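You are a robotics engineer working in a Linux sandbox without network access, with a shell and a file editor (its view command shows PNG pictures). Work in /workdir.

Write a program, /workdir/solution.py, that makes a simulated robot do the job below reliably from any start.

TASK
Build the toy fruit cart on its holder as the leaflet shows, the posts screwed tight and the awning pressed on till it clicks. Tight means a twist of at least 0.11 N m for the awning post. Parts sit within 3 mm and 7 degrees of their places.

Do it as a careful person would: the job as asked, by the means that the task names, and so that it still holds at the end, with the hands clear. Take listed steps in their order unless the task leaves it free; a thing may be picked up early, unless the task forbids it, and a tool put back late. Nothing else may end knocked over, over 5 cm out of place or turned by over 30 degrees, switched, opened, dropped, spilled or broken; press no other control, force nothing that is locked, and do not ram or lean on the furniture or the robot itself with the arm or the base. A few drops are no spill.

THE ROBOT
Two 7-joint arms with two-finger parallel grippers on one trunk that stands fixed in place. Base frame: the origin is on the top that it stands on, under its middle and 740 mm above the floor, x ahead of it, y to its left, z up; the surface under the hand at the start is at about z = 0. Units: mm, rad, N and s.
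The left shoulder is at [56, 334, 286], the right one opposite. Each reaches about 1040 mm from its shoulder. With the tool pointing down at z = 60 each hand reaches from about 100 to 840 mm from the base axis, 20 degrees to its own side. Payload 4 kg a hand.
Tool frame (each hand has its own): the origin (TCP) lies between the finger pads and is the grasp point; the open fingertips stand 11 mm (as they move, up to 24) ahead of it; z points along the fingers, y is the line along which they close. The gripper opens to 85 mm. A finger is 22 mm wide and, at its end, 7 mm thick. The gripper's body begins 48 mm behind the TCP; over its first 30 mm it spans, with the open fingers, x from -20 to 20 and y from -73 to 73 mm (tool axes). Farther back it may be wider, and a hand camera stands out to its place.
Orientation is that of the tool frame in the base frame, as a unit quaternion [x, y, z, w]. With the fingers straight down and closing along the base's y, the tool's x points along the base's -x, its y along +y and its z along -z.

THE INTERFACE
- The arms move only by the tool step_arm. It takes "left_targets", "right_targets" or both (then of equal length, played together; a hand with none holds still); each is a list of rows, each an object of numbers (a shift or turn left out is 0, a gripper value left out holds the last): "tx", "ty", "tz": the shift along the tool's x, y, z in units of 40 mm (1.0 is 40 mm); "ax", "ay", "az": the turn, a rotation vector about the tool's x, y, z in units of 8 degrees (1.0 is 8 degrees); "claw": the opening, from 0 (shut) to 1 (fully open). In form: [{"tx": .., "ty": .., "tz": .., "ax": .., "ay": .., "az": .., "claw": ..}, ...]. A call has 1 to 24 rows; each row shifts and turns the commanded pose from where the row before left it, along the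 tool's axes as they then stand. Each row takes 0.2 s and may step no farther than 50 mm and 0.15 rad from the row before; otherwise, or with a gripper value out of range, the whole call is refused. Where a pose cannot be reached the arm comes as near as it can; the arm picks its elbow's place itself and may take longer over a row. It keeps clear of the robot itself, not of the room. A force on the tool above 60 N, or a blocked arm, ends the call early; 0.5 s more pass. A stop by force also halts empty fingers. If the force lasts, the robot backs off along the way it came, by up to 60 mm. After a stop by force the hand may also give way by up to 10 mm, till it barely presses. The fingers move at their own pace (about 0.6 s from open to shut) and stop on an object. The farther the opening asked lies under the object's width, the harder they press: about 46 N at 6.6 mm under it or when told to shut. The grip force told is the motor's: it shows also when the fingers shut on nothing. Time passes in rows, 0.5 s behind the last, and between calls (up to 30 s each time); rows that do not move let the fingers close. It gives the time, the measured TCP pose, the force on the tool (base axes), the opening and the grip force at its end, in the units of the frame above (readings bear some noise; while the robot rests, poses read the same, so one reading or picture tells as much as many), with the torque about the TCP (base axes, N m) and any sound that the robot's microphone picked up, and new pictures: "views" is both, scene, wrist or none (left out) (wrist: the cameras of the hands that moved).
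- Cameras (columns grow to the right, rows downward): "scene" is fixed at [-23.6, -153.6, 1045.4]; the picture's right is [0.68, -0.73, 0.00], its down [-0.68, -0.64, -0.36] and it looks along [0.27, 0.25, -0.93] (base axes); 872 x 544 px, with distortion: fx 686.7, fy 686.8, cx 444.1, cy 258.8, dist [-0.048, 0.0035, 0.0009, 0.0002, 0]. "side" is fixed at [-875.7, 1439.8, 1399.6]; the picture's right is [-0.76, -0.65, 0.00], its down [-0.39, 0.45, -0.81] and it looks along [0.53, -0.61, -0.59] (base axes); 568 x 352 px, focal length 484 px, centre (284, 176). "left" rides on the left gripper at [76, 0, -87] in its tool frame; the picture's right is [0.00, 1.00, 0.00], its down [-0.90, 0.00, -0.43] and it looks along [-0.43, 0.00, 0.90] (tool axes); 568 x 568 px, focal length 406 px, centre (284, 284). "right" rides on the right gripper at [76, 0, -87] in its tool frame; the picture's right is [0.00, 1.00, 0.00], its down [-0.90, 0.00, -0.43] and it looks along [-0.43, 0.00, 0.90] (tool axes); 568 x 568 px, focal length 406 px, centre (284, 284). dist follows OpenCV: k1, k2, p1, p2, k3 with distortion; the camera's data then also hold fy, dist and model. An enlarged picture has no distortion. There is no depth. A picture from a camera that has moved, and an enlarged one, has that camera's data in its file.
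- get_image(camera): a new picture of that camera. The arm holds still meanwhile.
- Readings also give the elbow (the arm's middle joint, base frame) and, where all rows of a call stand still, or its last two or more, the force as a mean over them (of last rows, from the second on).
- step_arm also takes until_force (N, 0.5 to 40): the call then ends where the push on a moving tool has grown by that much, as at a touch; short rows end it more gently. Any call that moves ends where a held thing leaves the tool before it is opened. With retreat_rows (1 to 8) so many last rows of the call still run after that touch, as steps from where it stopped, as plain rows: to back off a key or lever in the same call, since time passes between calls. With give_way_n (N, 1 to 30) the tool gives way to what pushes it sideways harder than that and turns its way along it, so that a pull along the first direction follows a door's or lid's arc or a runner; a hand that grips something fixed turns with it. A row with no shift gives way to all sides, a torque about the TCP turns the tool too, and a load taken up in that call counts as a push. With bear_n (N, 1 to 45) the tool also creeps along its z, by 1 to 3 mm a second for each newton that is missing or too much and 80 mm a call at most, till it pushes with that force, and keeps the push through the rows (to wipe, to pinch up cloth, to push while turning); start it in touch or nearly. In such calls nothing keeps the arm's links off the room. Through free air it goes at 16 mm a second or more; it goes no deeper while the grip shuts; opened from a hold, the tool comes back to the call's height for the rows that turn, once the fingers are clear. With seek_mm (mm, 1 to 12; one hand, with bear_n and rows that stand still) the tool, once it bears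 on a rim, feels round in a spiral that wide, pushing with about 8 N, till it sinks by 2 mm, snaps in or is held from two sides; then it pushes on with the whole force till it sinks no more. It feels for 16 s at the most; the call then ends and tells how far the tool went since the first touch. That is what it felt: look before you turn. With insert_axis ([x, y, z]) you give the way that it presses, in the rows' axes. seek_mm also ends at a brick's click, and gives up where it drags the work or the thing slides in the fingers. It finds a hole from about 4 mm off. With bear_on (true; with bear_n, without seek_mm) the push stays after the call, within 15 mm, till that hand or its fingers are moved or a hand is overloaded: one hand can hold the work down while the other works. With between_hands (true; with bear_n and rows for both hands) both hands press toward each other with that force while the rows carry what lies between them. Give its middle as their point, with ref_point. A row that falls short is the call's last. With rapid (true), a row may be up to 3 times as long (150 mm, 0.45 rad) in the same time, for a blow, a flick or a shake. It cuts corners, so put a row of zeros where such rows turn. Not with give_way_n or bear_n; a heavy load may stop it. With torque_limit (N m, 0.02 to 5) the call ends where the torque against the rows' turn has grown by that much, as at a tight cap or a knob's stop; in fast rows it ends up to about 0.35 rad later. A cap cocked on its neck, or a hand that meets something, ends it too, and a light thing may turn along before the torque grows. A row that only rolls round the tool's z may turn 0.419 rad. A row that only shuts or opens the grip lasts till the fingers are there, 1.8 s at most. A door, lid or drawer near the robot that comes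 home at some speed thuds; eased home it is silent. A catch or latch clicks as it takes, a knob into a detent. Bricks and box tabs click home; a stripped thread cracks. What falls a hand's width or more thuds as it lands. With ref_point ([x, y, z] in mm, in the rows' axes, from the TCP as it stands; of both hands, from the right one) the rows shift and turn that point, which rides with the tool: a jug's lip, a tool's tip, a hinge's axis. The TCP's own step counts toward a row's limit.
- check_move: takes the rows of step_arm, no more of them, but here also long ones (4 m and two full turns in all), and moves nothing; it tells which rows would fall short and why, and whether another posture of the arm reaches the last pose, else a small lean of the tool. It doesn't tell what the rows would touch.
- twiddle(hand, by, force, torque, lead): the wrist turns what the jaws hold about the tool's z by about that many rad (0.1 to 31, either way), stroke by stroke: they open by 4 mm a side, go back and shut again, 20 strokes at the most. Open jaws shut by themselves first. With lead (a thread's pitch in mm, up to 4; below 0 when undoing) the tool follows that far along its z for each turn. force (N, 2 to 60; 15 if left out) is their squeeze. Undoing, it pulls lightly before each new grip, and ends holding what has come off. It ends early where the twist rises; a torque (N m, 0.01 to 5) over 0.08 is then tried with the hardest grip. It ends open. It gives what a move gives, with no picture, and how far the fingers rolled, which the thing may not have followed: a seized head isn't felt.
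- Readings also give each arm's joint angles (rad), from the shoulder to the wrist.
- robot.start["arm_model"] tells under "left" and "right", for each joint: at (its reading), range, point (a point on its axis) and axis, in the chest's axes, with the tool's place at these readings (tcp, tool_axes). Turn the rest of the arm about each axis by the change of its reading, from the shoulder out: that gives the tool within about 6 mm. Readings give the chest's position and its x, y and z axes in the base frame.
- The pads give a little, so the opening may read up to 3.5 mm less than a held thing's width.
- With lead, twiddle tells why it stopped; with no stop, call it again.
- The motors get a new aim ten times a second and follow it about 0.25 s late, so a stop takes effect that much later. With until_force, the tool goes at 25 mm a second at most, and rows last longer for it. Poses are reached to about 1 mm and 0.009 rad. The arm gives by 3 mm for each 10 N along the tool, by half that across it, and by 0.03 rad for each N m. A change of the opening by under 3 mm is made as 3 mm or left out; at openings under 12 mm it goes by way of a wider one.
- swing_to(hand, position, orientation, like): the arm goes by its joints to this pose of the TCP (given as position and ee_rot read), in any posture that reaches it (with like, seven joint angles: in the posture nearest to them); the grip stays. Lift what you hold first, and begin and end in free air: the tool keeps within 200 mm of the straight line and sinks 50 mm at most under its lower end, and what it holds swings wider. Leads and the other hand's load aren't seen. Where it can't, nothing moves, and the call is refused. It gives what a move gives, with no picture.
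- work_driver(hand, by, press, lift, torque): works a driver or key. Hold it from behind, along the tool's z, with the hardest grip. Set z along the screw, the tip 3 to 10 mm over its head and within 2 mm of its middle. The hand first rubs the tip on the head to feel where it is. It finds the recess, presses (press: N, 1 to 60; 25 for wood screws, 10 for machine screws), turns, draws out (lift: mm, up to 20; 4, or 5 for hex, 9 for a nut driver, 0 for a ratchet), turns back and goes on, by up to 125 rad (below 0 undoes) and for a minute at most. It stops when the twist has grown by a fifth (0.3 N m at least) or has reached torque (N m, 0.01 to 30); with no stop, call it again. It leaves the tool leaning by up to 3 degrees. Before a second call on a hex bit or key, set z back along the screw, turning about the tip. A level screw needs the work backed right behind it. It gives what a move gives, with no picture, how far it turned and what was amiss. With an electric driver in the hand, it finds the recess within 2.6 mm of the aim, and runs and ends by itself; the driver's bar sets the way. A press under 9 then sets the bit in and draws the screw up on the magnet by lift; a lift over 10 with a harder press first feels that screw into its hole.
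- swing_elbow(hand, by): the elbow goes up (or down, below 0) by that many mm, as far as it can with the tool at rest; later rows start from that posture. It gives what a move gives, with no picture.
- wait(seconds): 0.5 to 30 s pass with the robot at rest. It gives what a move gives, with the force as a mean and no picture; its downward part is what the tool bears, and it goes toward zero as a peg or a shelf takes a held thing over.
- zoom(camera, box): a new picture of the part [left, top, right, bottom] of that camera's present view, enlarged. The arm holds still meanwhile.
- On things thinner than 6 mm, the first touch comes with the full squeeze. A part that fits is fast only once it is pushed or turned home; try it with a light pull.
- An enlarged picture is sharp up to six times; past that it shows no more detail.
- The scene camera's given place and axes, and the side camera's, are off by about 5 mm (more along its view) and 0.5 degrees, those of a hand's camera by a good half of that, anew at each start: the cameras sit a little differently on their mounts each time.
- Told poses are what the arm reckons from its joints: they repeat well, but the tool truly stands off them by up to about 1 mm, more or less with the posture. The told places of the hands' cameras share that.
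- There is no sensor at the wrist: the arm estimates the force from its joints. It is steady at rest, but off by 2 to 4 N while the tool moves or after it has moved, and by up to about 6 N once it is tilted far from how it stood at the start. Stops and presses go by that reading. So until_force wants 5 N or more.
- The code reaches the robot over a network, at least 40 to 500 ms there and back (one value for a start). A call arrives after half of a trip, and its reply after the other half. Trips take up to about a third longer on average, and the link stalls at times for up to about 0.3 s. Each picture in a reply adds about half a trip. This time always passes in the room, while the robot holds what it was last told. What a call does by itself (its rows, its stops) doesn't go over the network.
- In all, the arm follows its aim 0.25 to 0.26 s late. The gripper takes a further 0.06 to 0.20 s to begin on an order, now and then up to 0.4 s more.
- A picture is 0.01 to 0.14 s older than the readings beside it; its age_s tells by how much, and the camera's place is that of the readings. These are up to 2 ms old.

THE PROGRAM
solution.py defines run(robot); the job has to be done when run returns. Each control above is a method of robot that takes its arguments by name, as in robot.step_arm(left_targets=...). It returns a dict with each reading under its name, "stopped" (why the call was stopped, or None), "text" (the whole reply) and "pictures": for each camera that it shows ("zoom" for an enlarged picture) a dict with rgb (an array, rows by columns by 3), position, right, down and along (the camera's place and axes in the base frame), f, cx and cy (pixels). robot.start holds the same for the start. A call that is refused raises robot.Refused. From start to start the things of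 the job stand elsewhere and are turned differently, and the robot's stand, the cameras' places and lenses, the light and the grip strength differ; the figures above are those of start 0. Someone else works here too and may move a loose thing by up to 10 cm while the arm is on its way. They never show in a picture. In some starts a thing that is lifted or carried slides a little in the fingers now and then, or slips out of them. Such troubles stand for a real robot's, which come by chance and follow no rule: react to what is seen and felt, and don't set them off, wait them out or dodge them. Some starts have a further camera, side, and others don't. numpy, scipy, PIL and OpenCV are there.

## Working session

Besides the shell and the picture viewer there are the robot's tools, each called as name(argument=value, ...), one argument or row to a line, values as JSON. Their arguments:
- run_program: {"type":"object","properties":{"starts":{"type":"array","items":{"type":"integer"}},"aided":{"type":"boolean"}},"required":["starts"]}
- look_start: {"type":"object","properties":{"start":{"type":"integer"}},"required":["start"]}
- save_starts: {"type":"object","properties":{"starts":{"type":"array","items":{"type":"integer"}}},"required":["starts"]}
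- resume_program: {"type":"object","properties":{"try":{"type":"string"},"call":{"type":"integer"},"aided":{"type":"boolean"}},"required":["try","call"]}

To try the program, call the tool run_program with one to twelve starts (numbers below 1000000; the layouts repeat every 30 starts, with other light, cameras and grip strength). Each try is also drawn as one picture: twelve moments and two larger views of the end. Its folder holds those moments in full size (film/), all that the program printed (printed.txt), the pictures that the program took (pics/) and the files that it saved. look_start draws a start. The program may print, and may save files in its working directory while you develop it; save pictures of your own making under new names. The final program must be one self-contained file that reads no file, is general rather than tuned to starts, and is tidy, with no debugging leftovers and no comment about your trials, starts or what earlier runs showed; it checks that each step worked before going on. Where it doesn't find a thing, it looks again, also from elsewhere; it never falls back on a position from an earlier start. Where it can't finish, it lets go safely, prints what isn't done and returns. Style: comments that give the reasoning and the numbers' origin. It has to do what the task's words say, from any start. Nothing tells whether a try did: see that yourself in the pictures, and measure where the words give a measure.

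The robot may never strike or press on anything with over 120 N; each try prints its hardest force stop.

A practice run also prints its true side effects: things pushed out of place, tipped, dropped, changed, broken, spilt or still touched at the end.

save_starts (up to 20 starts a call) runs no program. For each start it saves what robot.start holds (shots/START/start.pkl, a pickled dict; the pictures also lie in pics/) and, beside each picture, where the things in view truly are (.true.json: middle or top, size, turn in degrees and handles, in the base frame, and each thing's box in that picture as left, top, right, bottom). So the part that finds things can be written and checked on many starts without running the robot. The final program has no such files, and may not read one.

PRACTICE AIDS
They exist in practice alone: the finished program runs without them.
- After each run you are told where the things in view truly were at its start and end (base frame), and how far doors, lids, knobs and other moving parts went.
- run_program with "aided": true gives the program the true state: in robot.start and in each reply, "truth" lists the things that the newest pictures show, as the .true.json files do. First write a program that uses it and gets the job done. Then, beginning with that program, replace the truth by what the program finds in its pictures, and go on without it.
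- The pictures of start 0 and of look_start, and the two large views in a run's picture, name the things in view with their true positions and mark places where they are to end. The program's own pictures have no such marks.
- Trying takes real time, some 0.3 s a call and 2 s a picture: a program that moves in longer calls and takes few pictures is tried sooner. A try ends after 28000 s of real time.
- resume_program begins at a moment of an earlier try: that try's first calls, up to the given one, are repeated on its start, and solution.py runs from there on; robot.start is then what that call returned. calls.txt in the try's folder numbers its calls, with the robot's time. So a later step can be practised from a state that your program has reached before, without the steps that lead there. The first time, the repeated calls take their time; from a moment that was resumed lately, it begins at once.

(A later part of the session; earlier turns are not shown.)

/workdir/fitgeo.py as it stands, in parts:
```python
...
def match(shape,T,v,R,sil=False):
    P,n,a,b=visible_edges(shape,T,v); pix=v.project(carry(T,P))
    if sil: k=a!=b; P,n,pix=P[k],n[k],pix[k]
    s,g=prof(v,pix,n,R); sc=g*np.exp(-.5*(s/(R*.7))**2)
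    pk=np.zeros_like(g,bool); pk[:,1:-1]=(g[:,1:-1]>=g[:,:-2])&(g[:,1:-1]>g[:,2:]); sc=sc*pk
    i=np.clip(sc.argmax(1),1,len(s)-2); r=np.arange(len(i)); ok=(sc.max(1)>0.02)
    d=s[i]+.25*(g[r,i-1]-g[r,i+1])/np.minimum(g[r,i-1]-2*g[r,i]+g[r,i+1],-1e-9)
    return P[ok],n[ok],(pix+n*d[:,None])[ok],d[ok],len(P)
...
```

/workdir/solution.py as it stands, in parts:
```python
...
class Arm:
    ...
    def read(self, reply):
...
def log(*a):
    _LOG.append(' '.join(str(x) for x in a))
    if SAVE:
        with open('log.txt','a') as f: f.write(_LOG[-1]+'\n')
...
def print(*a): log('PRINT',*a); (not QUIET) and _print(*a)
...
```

```bash
cd /workdir && ls runs/053_start314/pics | tail -60 | head -60 | tr '\n' ' '; echo; grep -n "^== fit\|TROUBLE\|sits_right" runs/053_start314/log.txt | head -60; sed -n 290,325p src/g_job.py
```

```text
368_right.json 368_right.png 370_right.json 370_right.png 371_right.json 371_right.png 373_right.json 373_right.png 375_right.json 375_right.png 377_right.json 377_right.png 378_right.json 378_right.png 379_right.json 379_right.png 383_right.json 383_right.png 385_right.json 385_right.png 387_right.json 387_right.png 389_right.json 389_right.png 390_right.json 390_right.png 392_right.json 392_right.png 394_right.json 394_right.png 395_right.json 395_right.png 396_right.json 396_right.png 403_left.json 403_left.png 405_left.json 405_left.png 407_left.json 407_left.png 408_left.json 408_left.png 409_left.json 409_left.png 411_left.json 411_left.png 413_left.json 413_left.png 416_left.json 416_left.png 417_left.json 417_left.png 418_left.json 418_left.png 420_left.json 420_left.png 421_left.json 421_left.png 422_left.json 422_left.png 
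77:== fit 0
87:== fit 0
114:   sits_right chassis [346.2 32.1 16.7 y-90.2 t0.2] d[ 0.06  0.54  0.24  0.04 -0.08 -0.2 ] share 0.85 score 287.90 fit22
115:== fit 1
143:   sits_right wheels [345.9 81.7 30.5 y-89.9 t0.2] d[-0.78 -0.4   0.42  0.33 -0.07  0.3 ] share 0.80 score 178.60 fit31
144:== fit 2
175:   sits_right wheels [345.9 -19.8 30.9 y-90.7 t0.1] d[ 0.98 -0.53  0.72 -0.09  0.11 -0.77] share 0.70 score 146.53 fit40
176:== fit 3
224:   sits_right handle [347.6 110.7 22.4 y-90.6 t2.8] d[ 0.34 -0.17  0.16 -2.96  0.14  0.03] share 0.51 score 61.27 fit61
230:   sits_right chassis [346.4 31.4 16.4 y-90.5 t0.3] d[-0.01 -0.01  0.    0.04 -0.03 -0.  ] share 0.59 score 219.93 fit63
231:   sits_right wheels [346.7 81.5 30.5 y-91.1 t0.1] d[-0.03  0.21 -0.06 -0.03  0.18 -0.62] share 0.68 score 258.78 fit64
232:   sits_right wheels [347.8 -18.5 30.2 y-90.6 t0.2] d[ 1.96  0.14 -0.02 -0.05  0.03 -0.12] share 0.68 score 284.94 fit65
233:   sits_right handle [347.1 111.2 22.3 y-90.6 t2.8] d[ 0.09  0.21 -0.6  -2.99 -0.   -0.09] share 0.62 score 164.74 fit66
234:== fit 4
262:   sits_right deck [346.4 31.0 37.8 y-90.5 t0.3] d[ 0.46 -0.23  1.09  0.18 -0.49  0.05] share 0.69 score 260.13 fit75
263:== fit 5
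300:   sits_right post [347.3 110.9 41.5 y-90.4 t0.1] d[ 0.82 -0.39 -0.65  0.05  0.26  0.  ] share 0.83 score 79.61 fit84
301:== fit 6
349:   sits_right post [346.6 -48.0 41.6 y90.6 t0.4] d[ 0.07  0.72 -0.12  0.03 -0.04  0.76] share 0.77 score 69.40 fit103
350:== fit 7
378:   sits_right purple [345.3 75.8 42.8 y90.4 t1.7] d[-0.45 -0.02  0.01  1.45  0.63 -0.03] share 0.73 score 56.81 fit113
379:== fit 8
408:   sits_right orange [346.4 31.3 42.3 y-89.3 t0.2] d[ 0.34  0.37 -0.18 -0.12  0.1   0.14] share 0.93 score 152.62 fit123
409:== fit 9
450:   sits_right green [345.2 -13.5 42.0 y90.4 t0.2] d[-0.2   0.27 -0.54 -0.15 -0.59  0.02] share 0.70 score 59.24 fit143
456:   sits_right purple [344.4 74.1 42.8 y89.9 t0.1] d[-0.12 -0.26  0.61 -0.08 -0.07 -0.35] share 0.64 score 220.31 fit145
457:   sits_right orange [345.2 30.7 42.5 y-89.4 t0.6] d[ 0.36  0.21  0.3   0.3  -0.64  0.27] share 0.58 score 172.30 fit146
458:   sits_right green [344.9 -13.4 42.7 y90.4 t0.5] d[-0.18  0.14  0.52  0.22 -0.58  0.08] share 0.64 score 193.43 fit147
459:== fit 10
507:   sits_right awning [345.0 32.7 128.8 y-89.3 t1.7] d[-1.    2.03  1.74 -0.67 -1.37  0.08] share 0.08 score 13.67 fit166
508:!! TROUBLE the awning is not home
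544:   sits_right purple [345.3 74.8 43.0 y90.3 t0.5] d[-0.16  0.01  0.99 -0.   -0.29 -0.33] share 0.00 score 5.70 fit181
545:   sits_right orange [344.3 30.3 41.4 y-88.9 t0.6] d[-1.65 -0.62 -0.6   0.47 -0.33  0.44] share 0.02 score 9.86 fit182
546:   sits_right green [345.8 -13.6 42.1 y91.2 t1.0] d[-0.69 -0.44 -0.04  0.42 -0.75  0.61] share 0.00 score 4.76 fit183
622:!! TROUBLE there was no room to take the awning
730:!! TROUBLE there was no room to take the awning
747:!! TROUBLE there was no room to take the awning
        arm.open_to(max(arm.held_width + spare, 13))
        arm.rise(8, 4)
        return arm.view(arm.rise(max(10, thing.top - arm.pose[2, 3] + 50), 15, look=True))

    def free_spots(self, thing, attitude):
        """Poses of a thing on free table, near both to it and to the cart."""
        obstacles = self.world.seen(thing) + self.world.walls + [(CART_ZONE, self.cart)]
        spots = np.array(list(product(np.arange(120, 520, 30), np.arange(-420, 421, 30), [0])))
        spots = [spot for spot in spots
                 if self.world.on_table(spot, 100) and all(norm(spot - old) > 50 for old in thing.laid_at)]
        spots.sort(key=lambda spot: norm(spot - thing.middle) + 0.5 * norm(spot - self.cart[:3, 3]))
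        places = (shift(*spot) @ turn(z=heading(self.cart) + yaw) @ resting(thing.shape, attitude)
                  for spot in spots for yaw in range(0, 360, 45))
        return (place for place in places if clearance([(thing.shape, place)], obstacles) > 25)

    def spot_for(self, thing, arm, grip, opening, attitudes, step=None):
        """A free spot on which the thing can be set down as it sits in the tool, and then be got on with."""
        def allows(attitude, grip, opening, slant):
            tool = resting(thing.shape, attitude) @ inv(grip)
            return tilt(tool @ DOWN) < slant and off_the_table(tool, opening)

        def promising(place):
            if tilt(place) < 1:
                return step is None or self.direct_hold(thing, place, step, arm, 30)[1]
            better = [turn()] if tilt(place) < 135 else LYING[thing.name]
            return self.planner.best_hold(thing, place, arm, lambda hold, grip: any(
                allows(attitude, grip, hold.opening, SLANT - 4) for attitude in better), 100)[1]

        obstacles = self.world.obstacles(arm, thing)
        for attitude in attitudes:
            if allows(attitude, grip, opening, SLANT):
                roomy = (place for place in islice(self.free_spots(thing, attitude), 300)
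                         if self.planner.room(arm, place @ inv(grip), opening, obstacles, (0, 30, 70)) > 8)
                for place in filter(promising, islice(roomy, 40)):
                    return place
        return None
```

```bash
cd /workdir && cat src/b_models.py
```

```text
# ---------------------------------------------------------------- the kit
# Sizes were fitted to close-up pictures of the parts; as the edges are bevelled, heights come out
# up to a millimetre short. Each part's frame has x along the cart (the handle end is at -x) and
# z up from its underside; a wheel set's is in the middle of its axle.

BOTH = (-1, 1)


def holder_shape():
    return Shape(Solid(block(99.6, 21.6, (0, 4)), "grey"), Solid(block(119.6, 10.6, (0, 4)), "grey"),
                 *[Solid(block((s * 11.2, s * 36.8), 19.8, (4, 15.6)), "grey") for s in BOTH],
                 Solid(rod(3.1, 15.6, 25, -24), "steel"), Solid(rod(2.1, 15.6, 25, 24), "steel"),
                 *[Solid(rod(4.1, 4, 6.6, s * 111.1, 1), "steel") for s in BOTH], spacing=2.5)


def chassis_shape():
    def wall(ends):
        notches = [extruded([(x - wide, 20.5), (x + wide, 20.5), (x + 4.1, low), (x - 4.1, low)], 1, ends)
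                   for x in (-50, 50) for wide, low in ((5.9, 17.4), (4.1, 10.5))]
        return Solid(block(84.9, ends, (4.3, 20.5)), "blue", notches)

    return Shape(Solid(block(93.1, 29, (0, 4.3), 4.1), "blue", [rod(4.6, 0, 4.3, -24), rod(3.6, 0, 4.3, 24)]),
                 wall((25.3, 28.8)), wall((-25.3, -28.8)),
                 Solid(rod(8, 4.3, 20.8, 80), "blue"), Solid(block((-84.5, -75.5), 4.5, (4.3, 20.8)), "blue"),
                 *[Solid(rod(3.9, 20.8, 40.6, s * 80, 1), "steel") for s in BOTH], spacing=2.5)


def wheel_shape():
    def across(profile, paint, sides=24):
        return Solid(carry(turn(x=90), turned(profile, sides=sides)), paint)

    tyre = [(22.9, 31), (24.9, 33), (24.9, 39.1), (22.9, 41.1)]
    return Shape(across([(6.2, -19.3), (6.2, 19.3)], "red"), across([(2.9, -31), (2.9, 31)], "steel"),
                 *[across([(r, s * h) for r, h in tyre], "red", 36) for s in BOTH],
                 *[across([(20.2, s * 41.1), (20.2, s * 41.3)], "spokes", 36) for s in BOTH], spacing=2)


def handle_shape():
    return Shape(Solid(block(10.9, 10.9, (0, 14.8), 4), "yellow", [block(4.9, 4.9, (0, 14.8))]),
                 Solid(block((-51.1, -10.9), 5.45, (0, 11.3)), "yellow"),
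                 Solid(block((-77, -51.1), 22, (0, 11.3), 8), "yellow", [block((-70, -58), 15, (0, 11.3))]),
                 spacing=1.5)


def deck_shape():
    pockets = [block((x - 20.8, x + 20.8), 22.8, (4.2, 9)) for x in (-44, 0, 44)]
    return Shape(Solid(block(92.9, 29, (0, 4.2), 4), "white", [rod(4.6, 0, 4.2, s * 80) for s in BOTH]),
                 Solid(block(67.9, 26, (4.2, 9)), "white", pockets), spacing=2.5)


def post_shape():
    return Shape(Solid(rod(10.8, 0, 16.6), "yellow"), Solid(rod(8, 16.6, 98.8), "yellow"),
                 Solid(rod(3.8, 98.8, 108.8, 0, 0.7), "yellow"), spacing=2)


def punnet_shape(fruit):
    return Shape(Solid(block(19.9, 22, (0, 7), 1), "crate"), Solid(block(20.4, 22.4, (7, 18), 1), "crate"),
                 *[Solid(ball(8.6, (a * 9.25, b * 10, 21.5)), fruit) for a in BOTH for b in BOTH], spacing=1.5)


def awning_shape():
    solids = [Solid(block(92.9, 11.9, (14.3, 20.8)), "red", [rod(4.5, 14.3, 20.8, s * 79.9) for s in BOTH]),
              Solid(block(34.9, 9.9, (20.8, 34.4), 3), "red", [block(15.5, 2.9, (20.8, 34.4))])]
    cuts = np.linspace(-92.9, 92.9, 10)
    for s in BOTH:
        slope = [(s * 11.9, 20.8), (s * 45, 6.8), (s * 45, 3.8), (s * 11.9, 17.8)]
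        for k in range(9):
            paint = "white" if k % 2 else "red"
            solids += [Solid(extruded(slope, 0, cuts[k:k + 2]), paint),
                       Solid(block(cuts[k:k + 2], (s * 42.5, s * 45), (0, 5.8)), paint)]
    return Shape(*solids, spacing=2.5)


def sign_shape():
    return Shape(Solid(carry(turn(x=90), block(28.8, (13.9, 41.1), 2.5, 5.2)), "cream"),
                 Solid(block(15, 2.5, (0, 13.9)), "cream"), spacing=1.5)


def wheel_rest_shape():
    cheeks = [Solid(block((x - 5.3, x + 5.3), 11, (4, 30)), "tan") for x in (-48, -22.5, 22.5, 48)]
    beds = [Solid(block((x - 7.5, x + 7.5), 11, (4, 19.5)), "tan") for x in (-35.2, 35.2)]
    return Shape(Solid(block(65, 27, (0, 4), 3), "tan"), *cheeks, *beds, spacing=3)


def sign_rest_shape():
    return Shape(Solid(block(30, 22, (0, 14), 3), "tan", [block(16, 3.2, (4, 14))]), spacing=2)


def leaflet_shape():
    """The printed board, and behind it the room that its prop takes up."""
    return Shape(Solid(extruded([(-96, 0), (-94, 0), (38, 264), (36, 265)], 0, (-210, 210)), "print"),
                 Solid(extruded([(-92, 0), (97, 0), (38, 260)], 0, (-209, 209))), spacing=8)


def carton_shape():
    return Shape(Solid(block(120, 65, (0, 110)), "card"), spacing=8)


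SHAPES = {"holder": holder_shape(), "chassis": chassis_shape(), "wheels": wheel_shape(), "handle": handle_shape(),
          "deck": deck_shape(), "post": post_shape(), "awning": awning_shape(), "sign": sign_shape(),
          "purple": punnet_shape("purple"), "orange": punnet_shape("orange"), "green": punnet_shape("green"),
          "wheel rest": wheel_rest_shape(), "sign rest": sign_rest_shape(),
          "leaflet": leaflet_shape(), "carton": carton_shape()}


# ---------------------------------------------------------------- the gripper

def tip_reach(opening):
    """How far the fingertips stand ahead of the TCP: they swing on links 57 mm long."""
    return math.sqrt(57 ** 2 - (opening / 2 - 6.5) ** 2) - 33


@lru_cache(maxsize=None)
def finger_shape(opening):
    """Both fingers in the tool frame: pad, the bone behind it, and the linkage."""
    tip, half, solids = tip_reach(opening), opening / 2, []
    for s in BOTH:
        linkage = np.r_[block(16, (s * (half + 1), s * (half + 33)), (tip - 48, tip - 37)),
                        block(20, (s * 6, s * 72), (-88, -62))]
        solids += [Solid(block(11, (s * half, s * (half + 7)), (tip - 38, tip))),
                   Solid(block(8, (s * (half + 7), s * (half + 14)), (tip - 40, tip - 6))), Solid(linkage)]
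    return Shape(*solids, spacing=3)


# Palm, wrist, the box on its back, the camera with its bracket, and the wrist's own camera housing.
HAND_BODY = Shape(Solid(np.r_[block(20, 24, (-48, -50)), block(20, 42, (-75, -98))]), Solid(rod(39, -330, -98)),
                  Solid(block((-57, -30), 17, (-122, -83))), Solid(block((63, 101), 15, (-118, -83))),
                  Solid(block((35, 70), 8, (-126, -103))), Solid(block((30, 83), 46, (-175, -133))), spacing=10)

# The robot's mast: its foot, the bracket on it, and the pole that leans back.
MAST = Shape(Solid(rod(50, 0, 75)), Solid(block((-115, 62), 28, (75, 112))),
             Solid(np.r_[turned([(22, 110)], (-3, 0, 0)), turned([(22, 760)], (-155, 0, 0))]), spacing=10)

# An arm's base with its shoulder; and the upper arm, which stands upright while that arm is parked.
COLUMN = Shape(Solid(rod(48, 0, 190), "white"),
               Solid(turned([(48, 190), (72, 240), (72, 335), (58, 400)]), "white"), spacing=10)
PARKED_ARM = Shape(Solid(rod(70, 380, 760)), spacing=15)

# The robot refuses to bring a hand within about 8 mm of that base: plans keep 12 mm off.
COLUMN_GUARD = Shape(Solid(rod(60, 0, 190)), Solid(turned([(60, 187), (84, 237), (84, 337), (70, 402)])), spacing=10)
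```

```bash
cd /workdir && sed -n 1,75p src/f_plan.py; python3 -c "
from PIL import Image
ims=[Image.open(f'runs/053_start314/pics/{n}_right.png') for n in ('259','264','266','269')]
W=Image.new('RGB',(1136,1136))
for i,im in enumerate(ims): W.paste(im,((i%2)*568,(i//2)*568))
W.save('/tmp/a.png')"; ls runs/053_start314/pics | grep -E "^2[56]" | tr '\n' ' '
```

```text
# ---------------------------------------------------------------- the leaflet's steps

class Step(NamedTuple):
    name: str
    place: np.ndarray   # in the cart's frame, which is that of the chassis
    entry: float        # how far above its place the part first meets the cart
    guides: tuple       # the parts that it goes into, and is aimed by
    aside: float        # how far to the side the part has to be held for these to show


ON_HOLDER = shift(z=16)
STEPS = [Step("chassis", np.eye(4), 10, ("holder",), 65),
         Step("wheels", shift(-50, 0, 14), 10, ("chassis",), 0),
         Step("wheels", shift(50, 0, 14), 10, ("chassis",), 0),
         Step("handle", shift(-80, 0, 4.5), 36.5, ("chassis",), 35),
         Step("deck", shift(z=21), 20, ("chassis",), 70),
         Step("post", shift(-80, 0, 26), 15, ("chassis", "deck"), 35),
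         Step("post", shift(80, 0, 26), 15, ("chassis", "deck"), 35),
         Step("purple", shift(-44, 0, 26), 5, ("deck",), 55),
         Step("orange", shift(0, 0, 26), 5, ("deck",), 55),
         Step("green", shift(44, 0, 26), 5, ("deck",), 55),
         Step("awning", shift(z=111), 10, ("post",), 90),
         Step("sign", shift(z=132), 14, ("awning",), 30)]

FASTENED = ("post", "awning")       # these are turned or pressed home, along the tool's own axis
LIDS = ("deck", "awning")           # these shut the earlier parts in

# Turns about the upright that leave a part as it is, where these are not 0 and 180 degrees.
SYMMETRY = {"chassis": (0,), "handle": (0,), "post": range(0, 360, 30)}

# The room that the finished cart takes up, down to the table.
CART_ZONE = Shape(Solid(block((-75, 75), 41, (-15, 60))), Solid(block((-158, 122), 29, (-15, 60))))


@lru_cache(maxsize=None)
def guide_shape(names):
    """These parts of the cart as one shape in the cart's frame."""
    members = [(SHAPES[step.name], step.place) for step in STEPS if step.name in names]
    return joined(members or [(SHAPES["holder"], inv(ON_HOLDER))])


# ---------------------------------------------------------------- ways to hold the parts

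class Grip(NamedTuple):
    centre: tuple       # between the faces that the pads press on, in the part's frame
    depth: float        # how far the fingertips reach beyond that
    yaw: float          # at 0 the fingers close along the part's y
    width: float
    cost: float = 0.0
    steady: bool = True     # enough to fit the part with; else it serves only to move it
    roll: float = 0.0       # at 90 the fingers close along the part's z

    @property
    def frame(self):
        return shift(*self.centre) @ turn(z=self.yaw) @ turn(x=self.roll)


# The fingertips stay above the wheels that flank the deck.
PUNNET_GRIPS = [Grip((0, 0, 12.5), 0, 0, 44), Grip((0, 0, 12.5), 2.5, 90, 40, 10, False)]

# A wheel set is best held by one wheel, as its rest flanks the sleeve. The sign is held by its
# ends, so that it faces the camera.
GRIPS = {"chassis": [Grip((x, 0, 12), 5, 0, 58, abs(x)) for x in (0, -12, 12, -30, 30)],
         "wheels": [Grip((0, s * 36, 0), -9.5, 0, 10.2) for s in BOTH] + [Grip((0, 0, 0), 6.5, 90, 12, 10)]
         + [Grip((0, s * 36, 0), 9, 90, 50, 30) for s in BOTH],
         "handle": [Grip((x, 0, 5.6), 2.6, 0, 11, abs(x + 35)) for x in (-35, -27)]
         + [Grip((-64, 0, 5.6), 2.6, 0, 44, 25, False), Grip((0, 0, 7.4), 4.4, 0, 21.8, 35, False)],
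         "deck": [Grip((x, 0, 2.1), 1.9, 0, 58, abs(x)) for x in (0, -10, 10, -25, 25, -45, 45)]
         + [Grip((x, 0, 2.1), 1.9, 0, 58, 75, False) for x in (-75, 75)],
         "post": [Grip((0, 0, 84), 12, yaw, 16) for yaw in range(0, 180, 30)]
         + [Grip((0, 0, z), depth, 0, 16, 15, False) for z in (60, 35) for depth in (12, 4)]
         + [Grip((0, 0, 8), 6, 0, 21.6, 40, False)],
         "purple": PUNNET_GRIPS, "orange": PUNNET_GRIPS, "green": PUNNET_GRIPS,
         "awning": [Grip((x, 0, 27.6), 4.6, 0, 19.8, abs(x)) for x in (0, -18, 18)],
         "sign": [Grip((0, 0, 25), 7, 90, 57.6), Grip((0, 0, 0), 7, 90, 30, 20, False)]
253_right.json 253_right.png 255_right.json 255_right.png 259_right.json 259_right.png 262_right.json 262_right.png 264_right.json 264_right.png Traceback (most recent call last):
  File "<string>", line 3, in <module>
    ims=[Image.open(f'runs/053_start314/pics/{n}_right.png') for n in ('259','264','266','269')]
         ~~~~~~~~~~^^^^^^^^^^^^^^^^^^^^^^^^^^^^^^^^^^^^^^^^^
    fp = builtins.open(filename, "rb")
FileNotFoundError: [Errno 2] No such file or directory: 'runs/053_start314/pics/266_right.png'
```

View /tmp/a.png

```text
The path /tmp/a.png does not exist. Please provide a valid path.
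```

```bash
cd /workdir && ls runs/053_start314/pics/*.png | xargs -n1 basename | tr '\n' ' '; echo; sed -n 255,275p runs/053_start314/calls.txt | cut -c1-200
```

```text
000_left.png 000_right.png 000_scene.png 000_side.png 004_right.png 005_right.png 007_right.png 008_right.png 010_right.png 017_left.png 018_left.png 020_left.png 021_left.png 023_left.png 027_scene.png 030_right.png 031_right.png 033_right.png 034_right.png 036_right.png 043_left.png 044_left.png 046_left.png 047_left.png 049_left.png 052_left.png 058_left.png 063_left.png 064_left.png 072_left.png 076_left.png 084_right.png 086_right.png 091_right.png 094_right.png 097_right.png 101_right.png 103_right.png 110_right.png 113_right.png 116_right.png 119_right.png 125_left.png 132_left.png 135_left.png 138_left.png 141_left.png 147_right.png 153_right.png 155_right.png 158_right.png 164_right.png 167_right.png 168_right.png 171_right.png 173_right.png 180_right.png 182_right.png 185_right.png 188_right.png 190_right.png 195_right.png 197_right.png 201_right.png 217_right.png 218_right.png 225_right.png 227_right.png 230_right.png 246_right.png 247_right.png 253_right.png 255_right.png 259_right.png 262_right.png 264_right.png 270_right.png 272_right.png 275_right.png 279_right.png 284_left.png 289_left.png 291_left.png 294_left.png 298_left.png 299_left.png 301_left.png 306_right.png 311_right.png 314_right.png 317_right.png 327_right.png 329_right.png 330_right.png 331_right.png 334_right.png 336_right.png 338_right.png 339_right.png 340_right.png 342_right.png 344_right.png 347_right.png 348_right.png 349_right.png 351_right.png 352_right.png 353_right.png 355_right.png 356_right.png 358_right.png 360_right.png 361_right.png 362_right.png 364_right.png 366_right.png 368_right.png 370_right.png 371_right.png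 373_right.png 375_right.png 377_right.png 378_right.png 379_right.png 383_right.png 385_right.png 387_right.png 389_right.png 390_right.png 392_right.png 394_right.png 395_right.png 396_right.png 403_left.png 405_left.png 407_left.png 408_left.png 409_left.png 411_left.png 413_left.png 416_left.png 417_left.png 418_left.png 420_left.png 421_left.png 422_left.png 
255 957.2 s step_arm
256 958.2 s step_arm
257 961.6 s swing_to
258 965.8 s swing_to
259 971.5 s step_arm
260 973.1 s step_arm
261 975.2 s step_arm
262 976.5 s step_arm
263 978.4 s step_arm
264 983.7 s step_arm
265 987.0 s step_arm
266 988.7 s step_arm
267 990.6 s step_arm
268 992.3 s step_arm
269 992.7 s get_image
270 997.1 s step_arm
271 999.2 s step_arm
272 1000.7 s step_arm
273 1002.8 s step_arm
274 1004.9 s step_arm
275 1007.0 s step_arm
```

```bash
cd /workdir && python3 -c "
from PIL import Image
ims=[Image.open(f'runs/053_start314/pics/{n}_right.png') for n in ('311','314','317','327')]
W=Image.new('RGB',(1136,1136))
for i,im in enumerate(ims): W.paste(im,((i%2)*568,(i//2)*568))
W.save('/tmp/a.png')"; grep -n "see_load awning\|^#26[4-8]" runs/053_start31[23]/log.txt | cut -c1-200 | head -20; cat src/d_arm.py | sed -n 1,173p
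```

```text
runs/053_start312/log.txt:485:#264 step_arm right n1  t=959 [607.8 -260.3 71.6 y112.4 t0.4] w33.6 F[-0.7 -0.5  0.4] M[ 0.1  -0.17  0.01]  
runs/053_start312/log.txt:486:#265 step_arm right n6 {'until_force': 10} t=961 [607.7 -260.4 48.1 y112.4 t0.4] w33.6 F[-1.4  0.1  2.4] M[-0.03 -0.28  0.14]  
runs/053_start312/log.txt:487:#266 step_arm right n1  t=962 [607.8 -259.8 48.4 y112.6 t0.3] w19.6 F[ 0.3 -0.6  0.8] M[ 0.14 -0.11  0.15]  
runs/053_start312/log.txt:488:#267 step_arm right n5  t=964 [608.1 -260.0 66.0 y112.6 t0.3] w19.6 F[ 1.  -0.3 -1.1] M[0.02 0.12 0.04]  
runs/053_start312/log.txt:490:#268 step_arm right n24  t=971 [498.8 -35.5 298.0 y-132.5 t0.3] w19.6 F[ 0.6 -1.   0.3] M[0.09 0.08 0.19]  
runs/053_start312/log.txt:492:   see_load awning [433.8 32.0 156.4 y-89.3 t0.3] d[ 0.99 -0.71  0.41 -0.05 -0.02 -0.43] share 0.97 score 399.92 fit161
runs/053_start312/log.txt:497:   see_load awning [344.3 29.9 143.8 y-89.7 t0.2] d[-0.07 -0.07  0.03 -0.17 -0.   -0.01] share 0.98 score 420.57 fit164
runs/053_start312/log.txt:503:   see_load awning [344.3 30.7 129.5 y-89.7 t0.1] d[ 0.11  0.31 -0.01 -0.01  0.04 -0.05] share 0.98 score 417.88 fit166
runs/053_start313/log.txt:487:#264 step_arm left n8 {'until_force': 10} t=957 [180.0 -270.2 34.5 y-134.8 t0.4] w50.7 F[ 0.2 -0.2 -1.3] M[0.07 0.04 0.18]  
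runs/053_start313/log.txt:488:#265 step_arm left n1  t=959 [180.8 -270.5 34.9 y-134.8 t0.6] w44.1 F[ 0.2 -0.8 -0.7] M[0.15 0.02 0.16]  
runs/053_start313/log.txt:489:#266 step_arm left n5  t=960 [180.5 -270.4 53.7 y-134.8 t0.5] w44.1 F[-1.1  0.  -1.2] M[ 0.   -0.03  0.12]  
runs/053_start313/log.txt:491:#267 step_arm left n24  t=968 [201.2 -15.1 209.2 y111.3 t0.6] w44.1 F[ 1.1 -0.1 -1.2] M[0.   0.12 0.14]   cpu2
runs/053_start313/log.txt:492:#268 step_arm left n9 {'views': 'wrist'} t=971 [189.4 30.7 102.2 y90.2 t0.9] w44.1 F[ 0.8  0.5 -1.2] M[-0.04  0.15  0.23]  
runs/053_start313/log.txt:567:   see_load awning [331.7 29.9 156.9 y90.2 t0.5] d[ 0.07 -1.14  0.08  0.04 -0.1  -0.31] share 0.96 score 427.47 fit173
runs/053_start313/log.txt:572:   see_load awning [243.1 29.5 143.8 y90.1 t0.5] d[ 0.07 -0.06 -0.08 -0.04  0.03  0.07] share 0.98 score 434.52 fit176
runs/053_start313/log.txt:578:   see_load awning [243.0 29.2 129.8 y90.1 t0.1] d[-0.08  0.05 -0.1  -0.14 -0.03  0.  ] share 1.00 score 427.56 fit178
# ---------------------------------------------------------------- an arm

class Trouble(Exception):
    """A step went otherwise than planned. It may be tried again."""


def camera_of(picture):
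    camera = shift(*picture["position"])
    camera[:3, :3] = Rotation.from_matrix(np.c_[picture["right"], picture["down"], picture["along"]]).as_matrix()
    return camera


class Arm:
    """One arm with its hand and camera. It is always used elbow up, in the upright plane through its base."""

    def __init__(self, robot, name):
        self.robot, self.name, self.side = robot, name, 1 if name == "left" else -1
        model = robot.start["arm_model"][name]
        joints = np.array(model["point"])
        self.shoulder = np.r_[joints[0, :2], joints[1, 2]] + robot.start["chest position"]
        self.upper, self.fore = norm(joints[3] - joints[1]), norm(joints[5] - joints[3])
        self.hand = norm(model["tcp"] - joints[5])
        self.limits = np.array(model["range"])
        self.ready = over(320, self.side * 190, 380, self.side * 90)    # in free air: the leaflet is 265 mm tall
        self.correction = np.eye(4)     # from the camera's told place to its true one
        self.held = None                # the thing in the fingers
        self.grip = None                # its pose in the tool frame
        self.held_width = 0.0
        self.read(robot.start)
        self.aim = self.pose            # where the motors' present orders take the tool, on average

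    def read(self, reply):
        self.pose = shift(*reply[self.name + "_position"])
        self.pose[:3, :3] = Rotation.from_quat(reply[self.name + "_ee_rot"]).as_matrix()
        self.opening = float(reply[self.name + "_gripper_width"])
        self.elbow = np.array(reply[self.name + "_elbow"])
        self.last_joint = math.degrees(reply[self.name + "_joint angles"][6])
        if self.held:
            self.held.pose = self.pose @ self.grip
        return reply

    def parts(self, pose, opening=None):
        """(shape, pose) of all that moves with the tool."""
        fingers = finger_shape(round(float(np.clip(self.opening if opening is None else opening, 0, 85))))
        return [(fingers, pose), (HAND_BODY, pose)] + ([(self.held.shape, pose @ self.grip)] if self.held else [])

    # -- reach

    def posture(self, pose):
        """The joint angles (rad) for a tool pose, or None where one is too near its limit."""
        wrist = pose[:3, 3] - self.hand * pose[:3, 2] - self.shoulder
        bearing = math.atan2(wrist[1], wrist[0])
        cosine = (wrist @ wrist - self.upper ** 2 - self.fore ** 2) / (2 * self.upper * self.fore)
        if not -1 < cosine < math.cos(0.36):        # an arm that is all but straight is clumsy
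            return None
        elbow = math.acos(cosine)
        shoulder = (math.atan2(norm(wrist[:2]), wrist[2])
                    - math.atan2(self.fore * math.sin(elbow), self.upper + self.fore * cosine))
        forearm = turn(z=math.degrees(bearing)) @ turn(y=math.degrees(shoulder + elbow))
        swivel, bend, roll = Rotation.from_matrix(forearm[:3, :3].T @ pose[:3, :3]).as_euler("ZYZ")
        angles = np.array([-self.side * bearing, shoulder, 0, elbow, self.side * swivel, bend,
                           self.side * roll % (2 * math.pi) - math.pi])
        margin = np.array([0.1, 0.1, 0, 0.06, 0.1, 0.08, 0.14])
        inside = np.all((angles > self.limits[:, 0] + margin) & (angles < self.limits[:, 1] - margin))
        return angles if inside and bend > 0.2 and abs(swivel) < 1.5 else None

    def forearm(self, pose):
        """Points along the forearm from the wrist to the elbow, or None for a tool pose out of reach."""
        angles = self.posture(pose)
        if angles is None:
            return None
        bearing, slope = np.degrees([-self.side * angles[0], angles[1]])
        elbow = self.shoulder + carry(turn(z=bearing) @ turn(y=slope), (0, 0, self.upper))
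        return np.linspace(carry(pose, (0, 0, -self.hand)), elbow, 9)

    def polar(self, pose):
        """The wrist's bearing, radius and height from the shoulder, and the tool's lean (2) and roll.

        Straight lines in these keep the wrist off the base and the last joint off its stop."""
        wrist = pose[:3, 3] - self.hand * pose[:3, 2] - self.shoulder
        bearing = math.degrees(math.atan2(wrist[1], wrist[0]))
        local = turn(z=-bearing) @ pose
        lean = unit(np.cross((0, 0, -1), local[:3, 2])) * angle_between((0, 0, -1), local[:3, 2])
        roll = heading(turn(*-lean) @ local @ inv(DOWN)) % 360
        return np.array([bearing, norm(wrist[:2]), wrist[2], lean[0], lean[1], roll])

    def from_polar(self, polar):
        bearing, radius, height, lean_x, lean_y, roll = polar
        return (shift(*self.shoulder) @ turn(z=bearing) @ shift(radius, 0, height) @ turn(lean_x, lean_y)
                @ turn(z=roll) @ DOWN @ shift(z=self.hand))

    def raised(self, pose, z):
        """The pose with its TCP at this height, drawn in where the arm is too short for that."""
        polar = self.polar(lifted(pose, z - pose[2, 3]))
        polar[1] = min(polar[1], math.sqrt(max((self.upper + self.fore - 17) ** 2 - polar[2] ** 2, 1)))
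        return self.from_polar(polar)

    def arc(self, start, goal):
        """Poses from start to goal, round the arm's base, each a row's length from the last."""
        a, b = self.polar(start), self.polar(goal)
        coarse = [self.from_polar(a + (b - a) * share) for share in np.linspace(0, 1, 9)]
        mm, degrees = 8 * np.max([distance(p, q) for p, q in zip(coarse, coarse[1:])], 0)
        count = math.ceil(max(mm / 36, degrees / 7.5, 1e-3))
        return [self.from_polar(a + (b - a) * (k + 1) / count) for k in range(count)]

    # -- moves

    def play(self, poses, opening=None, look=False, **options):
        """Moves through the poses, a row each."""
        rows = [dict(zip(("tx", "ty", "tz", "ax", "ay", "az"),
                         (untwist(inv(a) @ b) / (40, 40, 40, 8, 8, 8)).tolist()))
                for a, b in zip([self.aim] + poses, poses)]
        if opening is not None:
            rows[0]["claw"] = float(np.clip(opening / 85, 0, 1))
        if look:
            rows += [{"tx": 0.0}]       # lets the arm come to rest, as the picture is older than the readings
        while True:
            some, rows = rows[:24], rows[24:]
            reply = self.read(self.robot.step_arm(**{self.name + "_targets": some}, **options,
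                                                  views="wrist" if look and not rows else "none"))
            if reply["stopped"] or not rows:
                break
        # Rows are relative, so that errors would add up. But the joints stick, which scatters each
        # single reading by 0.3 mm: after a short move only a part of the miss is believed.
        missed = reply["stopped"] or "bear_n" in options or distance(poses[-1], self.pose)[0] > 2.5
        trust = 1.0 if missed else 0.8 if distance(self.aim, poses[-1])[0] > 50 else 0.4
        self.aim = poses[-1] @ twist(trust * untwist(inv(poses[-1]) @ self.pose))
        return reply

    def line(self, goal, step=20.0, **options):
        """Moves straight to the goal, in rows of at most `step` mm."""
        mm, degrees = distance(self.aim, goal)
        count, way = math.ceil(max(mm / step, degrees / 4, 1e-3)), untwist(inv(self.aim) @ goal)
        return self.play([self.aim @ twist(way * (k + 1) / count) for k in range(count)], **options)

    def rise(self, by, step=20.0, **options):
        return self.line(lifted(self.aim, by), step, **options)

    def open_to(self, opening):
        return self.play([self.aim], opening)

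    def order(self, control, **arguments):
        """Uses one of the robot's own moves."""
        reply = self.read(control(hand=self.name, **arguments))
        self.aim = self.pose
        return reply

    def swing(self, goal):
        """Goes by the joints, which also brings the elbow back into the arm's plane."""
        self.order(self.robot.swing_to, position=goal[:3, 3].tolist(), like=self.posture(goal).tolist(),
                   orientation=Rotation.from_matrix(goal[:3, :3]).as_quat().tolist())

    def lift_elbow(self, slack=50):
        """Rows let the elbow drift sideways and down, where it would come near the leaflet, a wall or the mast."""
        forearm = self.forearm(self.pose)
        sag = 0 if forearm is None else forearm[-1, 2] - self.elbow[2]
        if sag > slack:
            self.order(self.robot.swing_elbow, by=float(sag))

    def unwind(self, goal, last_joint):
        """Rolls back to a pose with the fingers down, the way round that takes the last joint to where it was there."""
        rolled = self.side * (last_joint - self.last_joint)
        rolled += (heading(self.pose @ inv(goal)) - rolled + 180) % 360 - 180
        count = math.ceil(abs(rolled) / 7 + 1e-3)
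        self.play([goal @ turn(z=rolled * ((k + 1) / count - 1)) for k in range(count)])
        self.lift_elbow()

    def view(self, reply=None):
        """The hand's picture from this reply, or else a new one."""
        if not reply or self.name not in (reply.get("pictures") or {}):
            reply = self.robot.get_image(camera=self.name)
        picture = reply["pictures"][self.name]
        return View(picture, camera_of(picture) @ self.correction, self.parts(self.pose)[:1])
```

View /tmp/a.png

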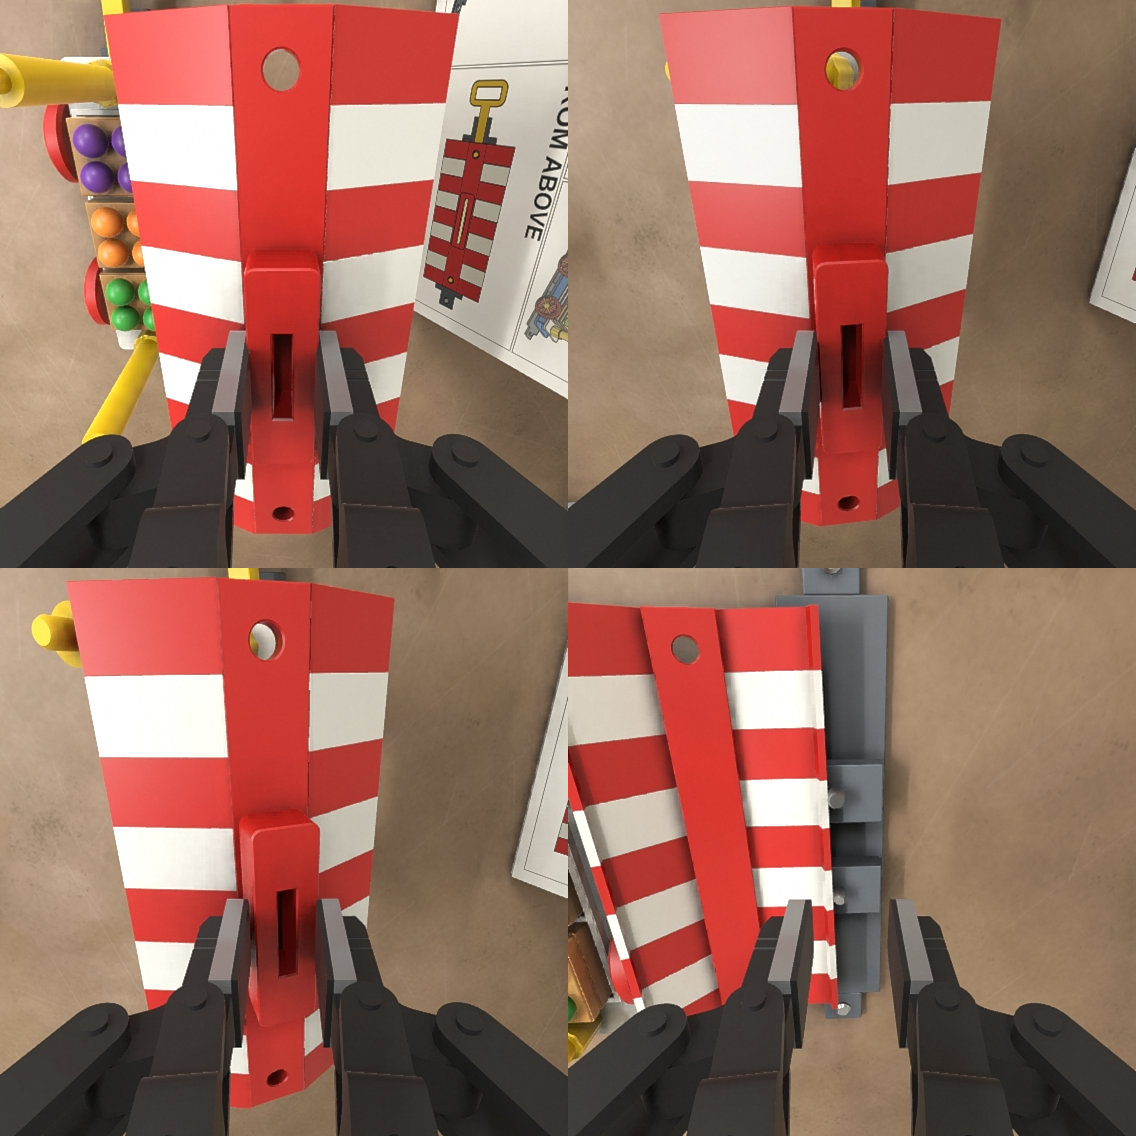

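```bash
cd /workdir && cat > /tmp/exp_truth.py <<'EOF'
def run(robot):
    import numpy as np
    def show(tag, r):
        print(tag, np.round(r["right_position"],1), r["right_gripper_width"], np.round(r["right_contact_force"],1))
        for t in r.get("truth") or []:
            if any(k in str(t.get("name")) for k in ("awning","post","chassis")):
                print("   ", {k:v for k,v in t.items() if k not in ("box",)})
    show("start", robot.start)
    show("pic", robot.get_image(camera="right"))
    show("scene", robot.get_image(camera="scene"))
EOF
cp solution.py /tmp/solution_dev.py; cp /tmp/exp_truth.py solution.py; grep -n "^#26[3-7]" runs/053_start314/log.txt | cut -c1-220
```

```text
470:#263 step_arm right n5  t=978 [538.2 -197.2 64.6 y-5.8 t0.3] w19.6 F[-0.8  0.9 -0.5] M[-0.05 -0.09 -0.21]  
472:#264 step_arm right n20 {'views': 'wrist'} t=984 [436.3 31.6 204.4 y-89.7 t0.4] w19.6 F[-1.6  1.4 -1.4] M[-0.13 -0.05 -0.04]  
476:#265 step_arm right n8  t=987 [344.8 29.4 203.8 y-89.7 t0.3] w19.6 F[-1.  -0.7  0.2] M[ 0.12 -0.01 -0.06]  
477:#266 step_arm right n4 {'views': 'wrist'} t=989 [344.9 30.1 195.9 y-89.7 t0.9] w20.3 F[-2.3 -0.8 11.5] M[ 0.    0.4  -0.08]  
480:#267 step_arm right n3  t=991 [345.8 29.4 189.2 y-90.3 t2.9] w21.6 F[-1.  -0.3 12.4] M[-0.16  0.57 -0.09]  
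```

resume_program(
  try="053_start314",
  call=265,
  aided=true,
)

```text
start 314: the program crashed; ended at 988 s after 1 calls; force stops 0; side effects: cart awning is still touched; picture: runs/054_start314/film.png
truly, at the start (base frame, mm): cart chassis middle [311.0, 297.0, 21.0], turned -95.0 degrees; wheel set middle [332.0, 98.0, 27.0], turned -91.0 degrees; wheel set middle [426.0, 334.0, 26.0], turned -95.0 degrees; pull handle middle [184.0, 278.0, 8.0], turned -15.0 degrees; cart deck middle [445.0, 12.0, 5.0], turned -98.0 degrees; purple fruit punnet middle [282.0, -26.0, 15.0], turned -139.0 degrees; orange fruit punnet middle [524.0, -302.0, 15.0], turned -112.0 degrees; green fruit punnet middle [244.0, -266.0, 15.0], turned 180.0 degrees; fruit sign middle [424.0, 205.0, 25.0], turned -69.0 degrees; awning post middle [414.0, -299.0, 55.0], turned -100.0 degrees; awning post middle [339.0, -211.0, 55.0], turned -108.0 degrees; striped awning middle [537.0, -199.0, 18.0], turned 174.0 degrees; leaflet middle [619.0, 170.0, 133.0], turned -90.0 degrees; sign rest middle [424.0, 205.0, 7.0], turned -69.0 degrees; wheel rest middle [429.0, 370.0, 15.0], turned -95.0 degrees
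truly, at the end (base frame, mm): cart chassis middle [337.0, 30.0, 42.0], turned -90.0 degrees; wheel set middle [338.0, 80.0, 36.0], turned 90.0 degrees; wheel set middle [338.0, -19.0, 36.0], turned 90.0 degrees; pull handle middle [339.0, 143.0, 34.0], turned -91.0 degrees; cart deck middle [336.0, 30.0, 47.0], turned 90.0 degrees; purple fruit punnet middle [330.0, 74.0, 61.0], turned -90.0 degrees; orange fruit punnet middle [330.0, 30.0, 61.0], turned 90.0 degrees; green fruit punnet middle [330.0, -14.0, 61.0], turned -90.0 degrees; fruit sign middle [424.0, 205.0, 25.0], turned -69.0 degrees; awning post middle [317.0, -50.0, 99.0], turned -8.0 degrees; awning post middle [316.0, 110.0, 99.0], turned 154.0 degrees; striped awning middle [344.0, 30.0, 169.0], turned 90.0 degrees; sign rest middle [424.0, 205.0, 7.0], turned -69.0 degrees; leaflet middle [619.0, 170.0, 133.0], turned -90.0 degrees; wheel rest middle [429.0, 370.0, 15.0], turned -95.0 degrees
start [344.9  29.4 203.9] 19.6 [-1.  -0.7  0.2]
    {'name': 'cart chassis', 'centre': [337.0, 30.0, 42.0], 'size': [186.0, 58.0, 41.0], 'yaw': -90.0, 'tilt': 20, 'foot_top_z': [13.0, 72.0]}
    {'name': 'awning post', 'centre': [317.0, -50.0, 99.0], 'size': [22.0, 22.0, 110.0], 'yaw': -8.0, 'tilt': 20, 'foot_top_z': [43.0, 155.0]}
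    {'name': 'awning post', 'centre': [316.0, 110.0, 99.0], 'size': [22.0, 22.0, 110.0], 'yaw': 154.0, 'tilt': 20, 'foot_top_z': [42.0, 155.0]}
    {'name': 'striped awning', 'centre': [344.0, 30.0, 169.0], 'size': [186.0, 90.0, 35.0], 'yaw': 90.0, 'tilt': 0, 'foot_top_z': [151.0, 187.0]}
Traceback (most recent call last):
  File "solution.py", line 9, in run
    show("pic", robot.get_image(camera="right"))
    ~~~~^^^^^^^^^^^^^^^^^^^^^^^^^^^^^^^^^^^^^^^^
  File "solution.py", line 4, in show
    print(tag, np.round(r["right_position"],1), r["right_gripper_width"], np.round(r["right_contact_force"],1))
                        ~^^^^^^^^^^^^^^^^^^
KeyError: 'right_position'
```

```bash
cd /workdir && cp /tmp/solution_dev.py solution.py; python3 - <<'EOF'
import glob,re,collections
import numpy as np
sh=collections.defaultdict(list); sinks=[]
for f in sorted(glob.glob('runs/04[0-9]_*/log.txt')+glob.glob('runs/05*/log.txt')):
    L=open(f).read().split('\n')
    for i,l in enumerate(L):
        if 'get_image' in l and i+1<len(L):
            m=re.match(r'\s+see_load (\w+) .*share ([\d.]+)',L[i+1])
            if m: sh[m.group(1)].append(float(m.group(2)))
        if l.startswith('== press'):
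            z0=[float(re.search(r'\[\S+ \S+ (\S+) y',x).group(1)) for x in L[:i] if x.startswith('#') and 'step_arm' in x][-1]
            zs=[]
            for x in L[i+1:i+9]:
                if 'bear_n' in x: zs.append(round(z0-float(re.search(r'\[\S+ \S+ (\S+) y',x).group(1)),1))
            sinks.append((f[5:17],zs))
for k,v in sh.items(): print(k,len(v),np.round(np.percentile(v,[0,5,20,50]),2))
for s in sinks: print(s)
EOF
```

```text
chassis 44 [0.75 0.78 0.82 0.86]
wheels 88 [0.52 0.58 0.62 0.72]
handle 88 [0.27 0.38 0.58 0.87]
deck 44 [0.43 0.46 0.52 0.54]
post 88 [0.21 0.28 0.38 0.52]
purple 44 [0.56 0.63 0.71 0.8 ]
orange 46 [0.   0.   0.67 0.72]
green 45 [0.42 0.47 0.53 0.59]
awning 44 [0.25 0.98 0.98 0.99]
sign 42 [0.39 0.51 0.57 0.67]
('040_start210', [0.3, 1.2, 1.2])
('040_start212', [0.1, 0.2, 1.2, 1.2])
('040_start214', [0.8, 6.7, 6.6])
('040_start215', [0.2, 1.2, 1.2])
('040_start216', [0.1, 0.2, 1.3, 1.3])
('040_start218', [0.1, 0.2, 1.0, 1.0])
('040_start219', [0.2, 0.3, 0.6, 1.5, 1.5])
('040_start221', [0.3, 1.2, 1.2])
('040_start223', [0.2, 0.3, 1.3, 1.3])
('040_start237', [0.2, 0.3, 1.3, 1.3])
('041_start240', [0.2, 0.3, 1.1, 1.1])
('041_start243', [0.2, 0.3, 1.2, 1.2])
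('041_start247', [0.4, 0.5, 1.5, 1.4])
('041_start250', [0.2, 0.2, 0.3, 1.3, 1.3])
('041_start253', [0.2, 0.3, 1.1, 1.1])
('043_start241', [0.2, 1.1, 1.1])
('046_start246', [0.2, 0.3, 1.4, 1.3])
('046_start249', [0.2, 0.3, 0.3, 1.2, 1.2])
('046_start252', [0.1, 0.2, 0.3, 1.5, 1.5])
('047_start244', [0.5, 1.5, 1.4])
('048_start300', [0.2, 0.3, 0.4, 1.5, 1.5])
('048_start301', [0.1, 0.2, -0.1, 1.2, 1.2])
('048_start302', [0.2, 0.2, 1.2, 1.2])
('048_start303', [0.1, 0.2, 0.3, 1.1, 1.1])
('048_start304', [0.3, 0.3, 1.1, 1.1])
('048_start305', [0.3, 0.4, 1.4, 1.4])
('048_start307', [0.2, 0.1, 1.3, 1.3])
('048_start308', [0.1, 0.2, 0.3, 1.0, 1.0])
('048_start309', [0.2, 0.3, 0.4, 1.5, 1.5])
('048_start310', [0.2, 0.3, 1.2, 1.2])
('048_start311', [0.1, 0.2, 1.0, 1.0])
('050_start306', [0.2, 1.0, 1.0])
('053_start312', [0.2, 0.3, 1.2, 1.2])
('053_start313', [0.1, 0.2, 1.2, 1.2])
('053_start314', [2.7, 8.2, 23.0, 31.8, 62.8, 99.2, 113.6])
('053_start315', [0.3, 0.3, 1.2, 1.2])
('053_start316', [0.1, 0.2, 1.4, 1.4])
('053_start317', [0.1, 0.2, 1.2, 1.2])
('053_start318', [0.3, 1.2, 1.2])
('053_start319', [0.2, 0.2, 0.3, 1.1, 1.1])
('053_start320', [0.1, 0.2, 0.3, 1.4, 1.4])
('053_start321', [0.2, 0.3, 0.4, 1.2, 1.2])
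('053_start322', [0.5, 0.5, 1.5, 1.5])
('053_start323', [0.2, 1.1, 1.1])
```

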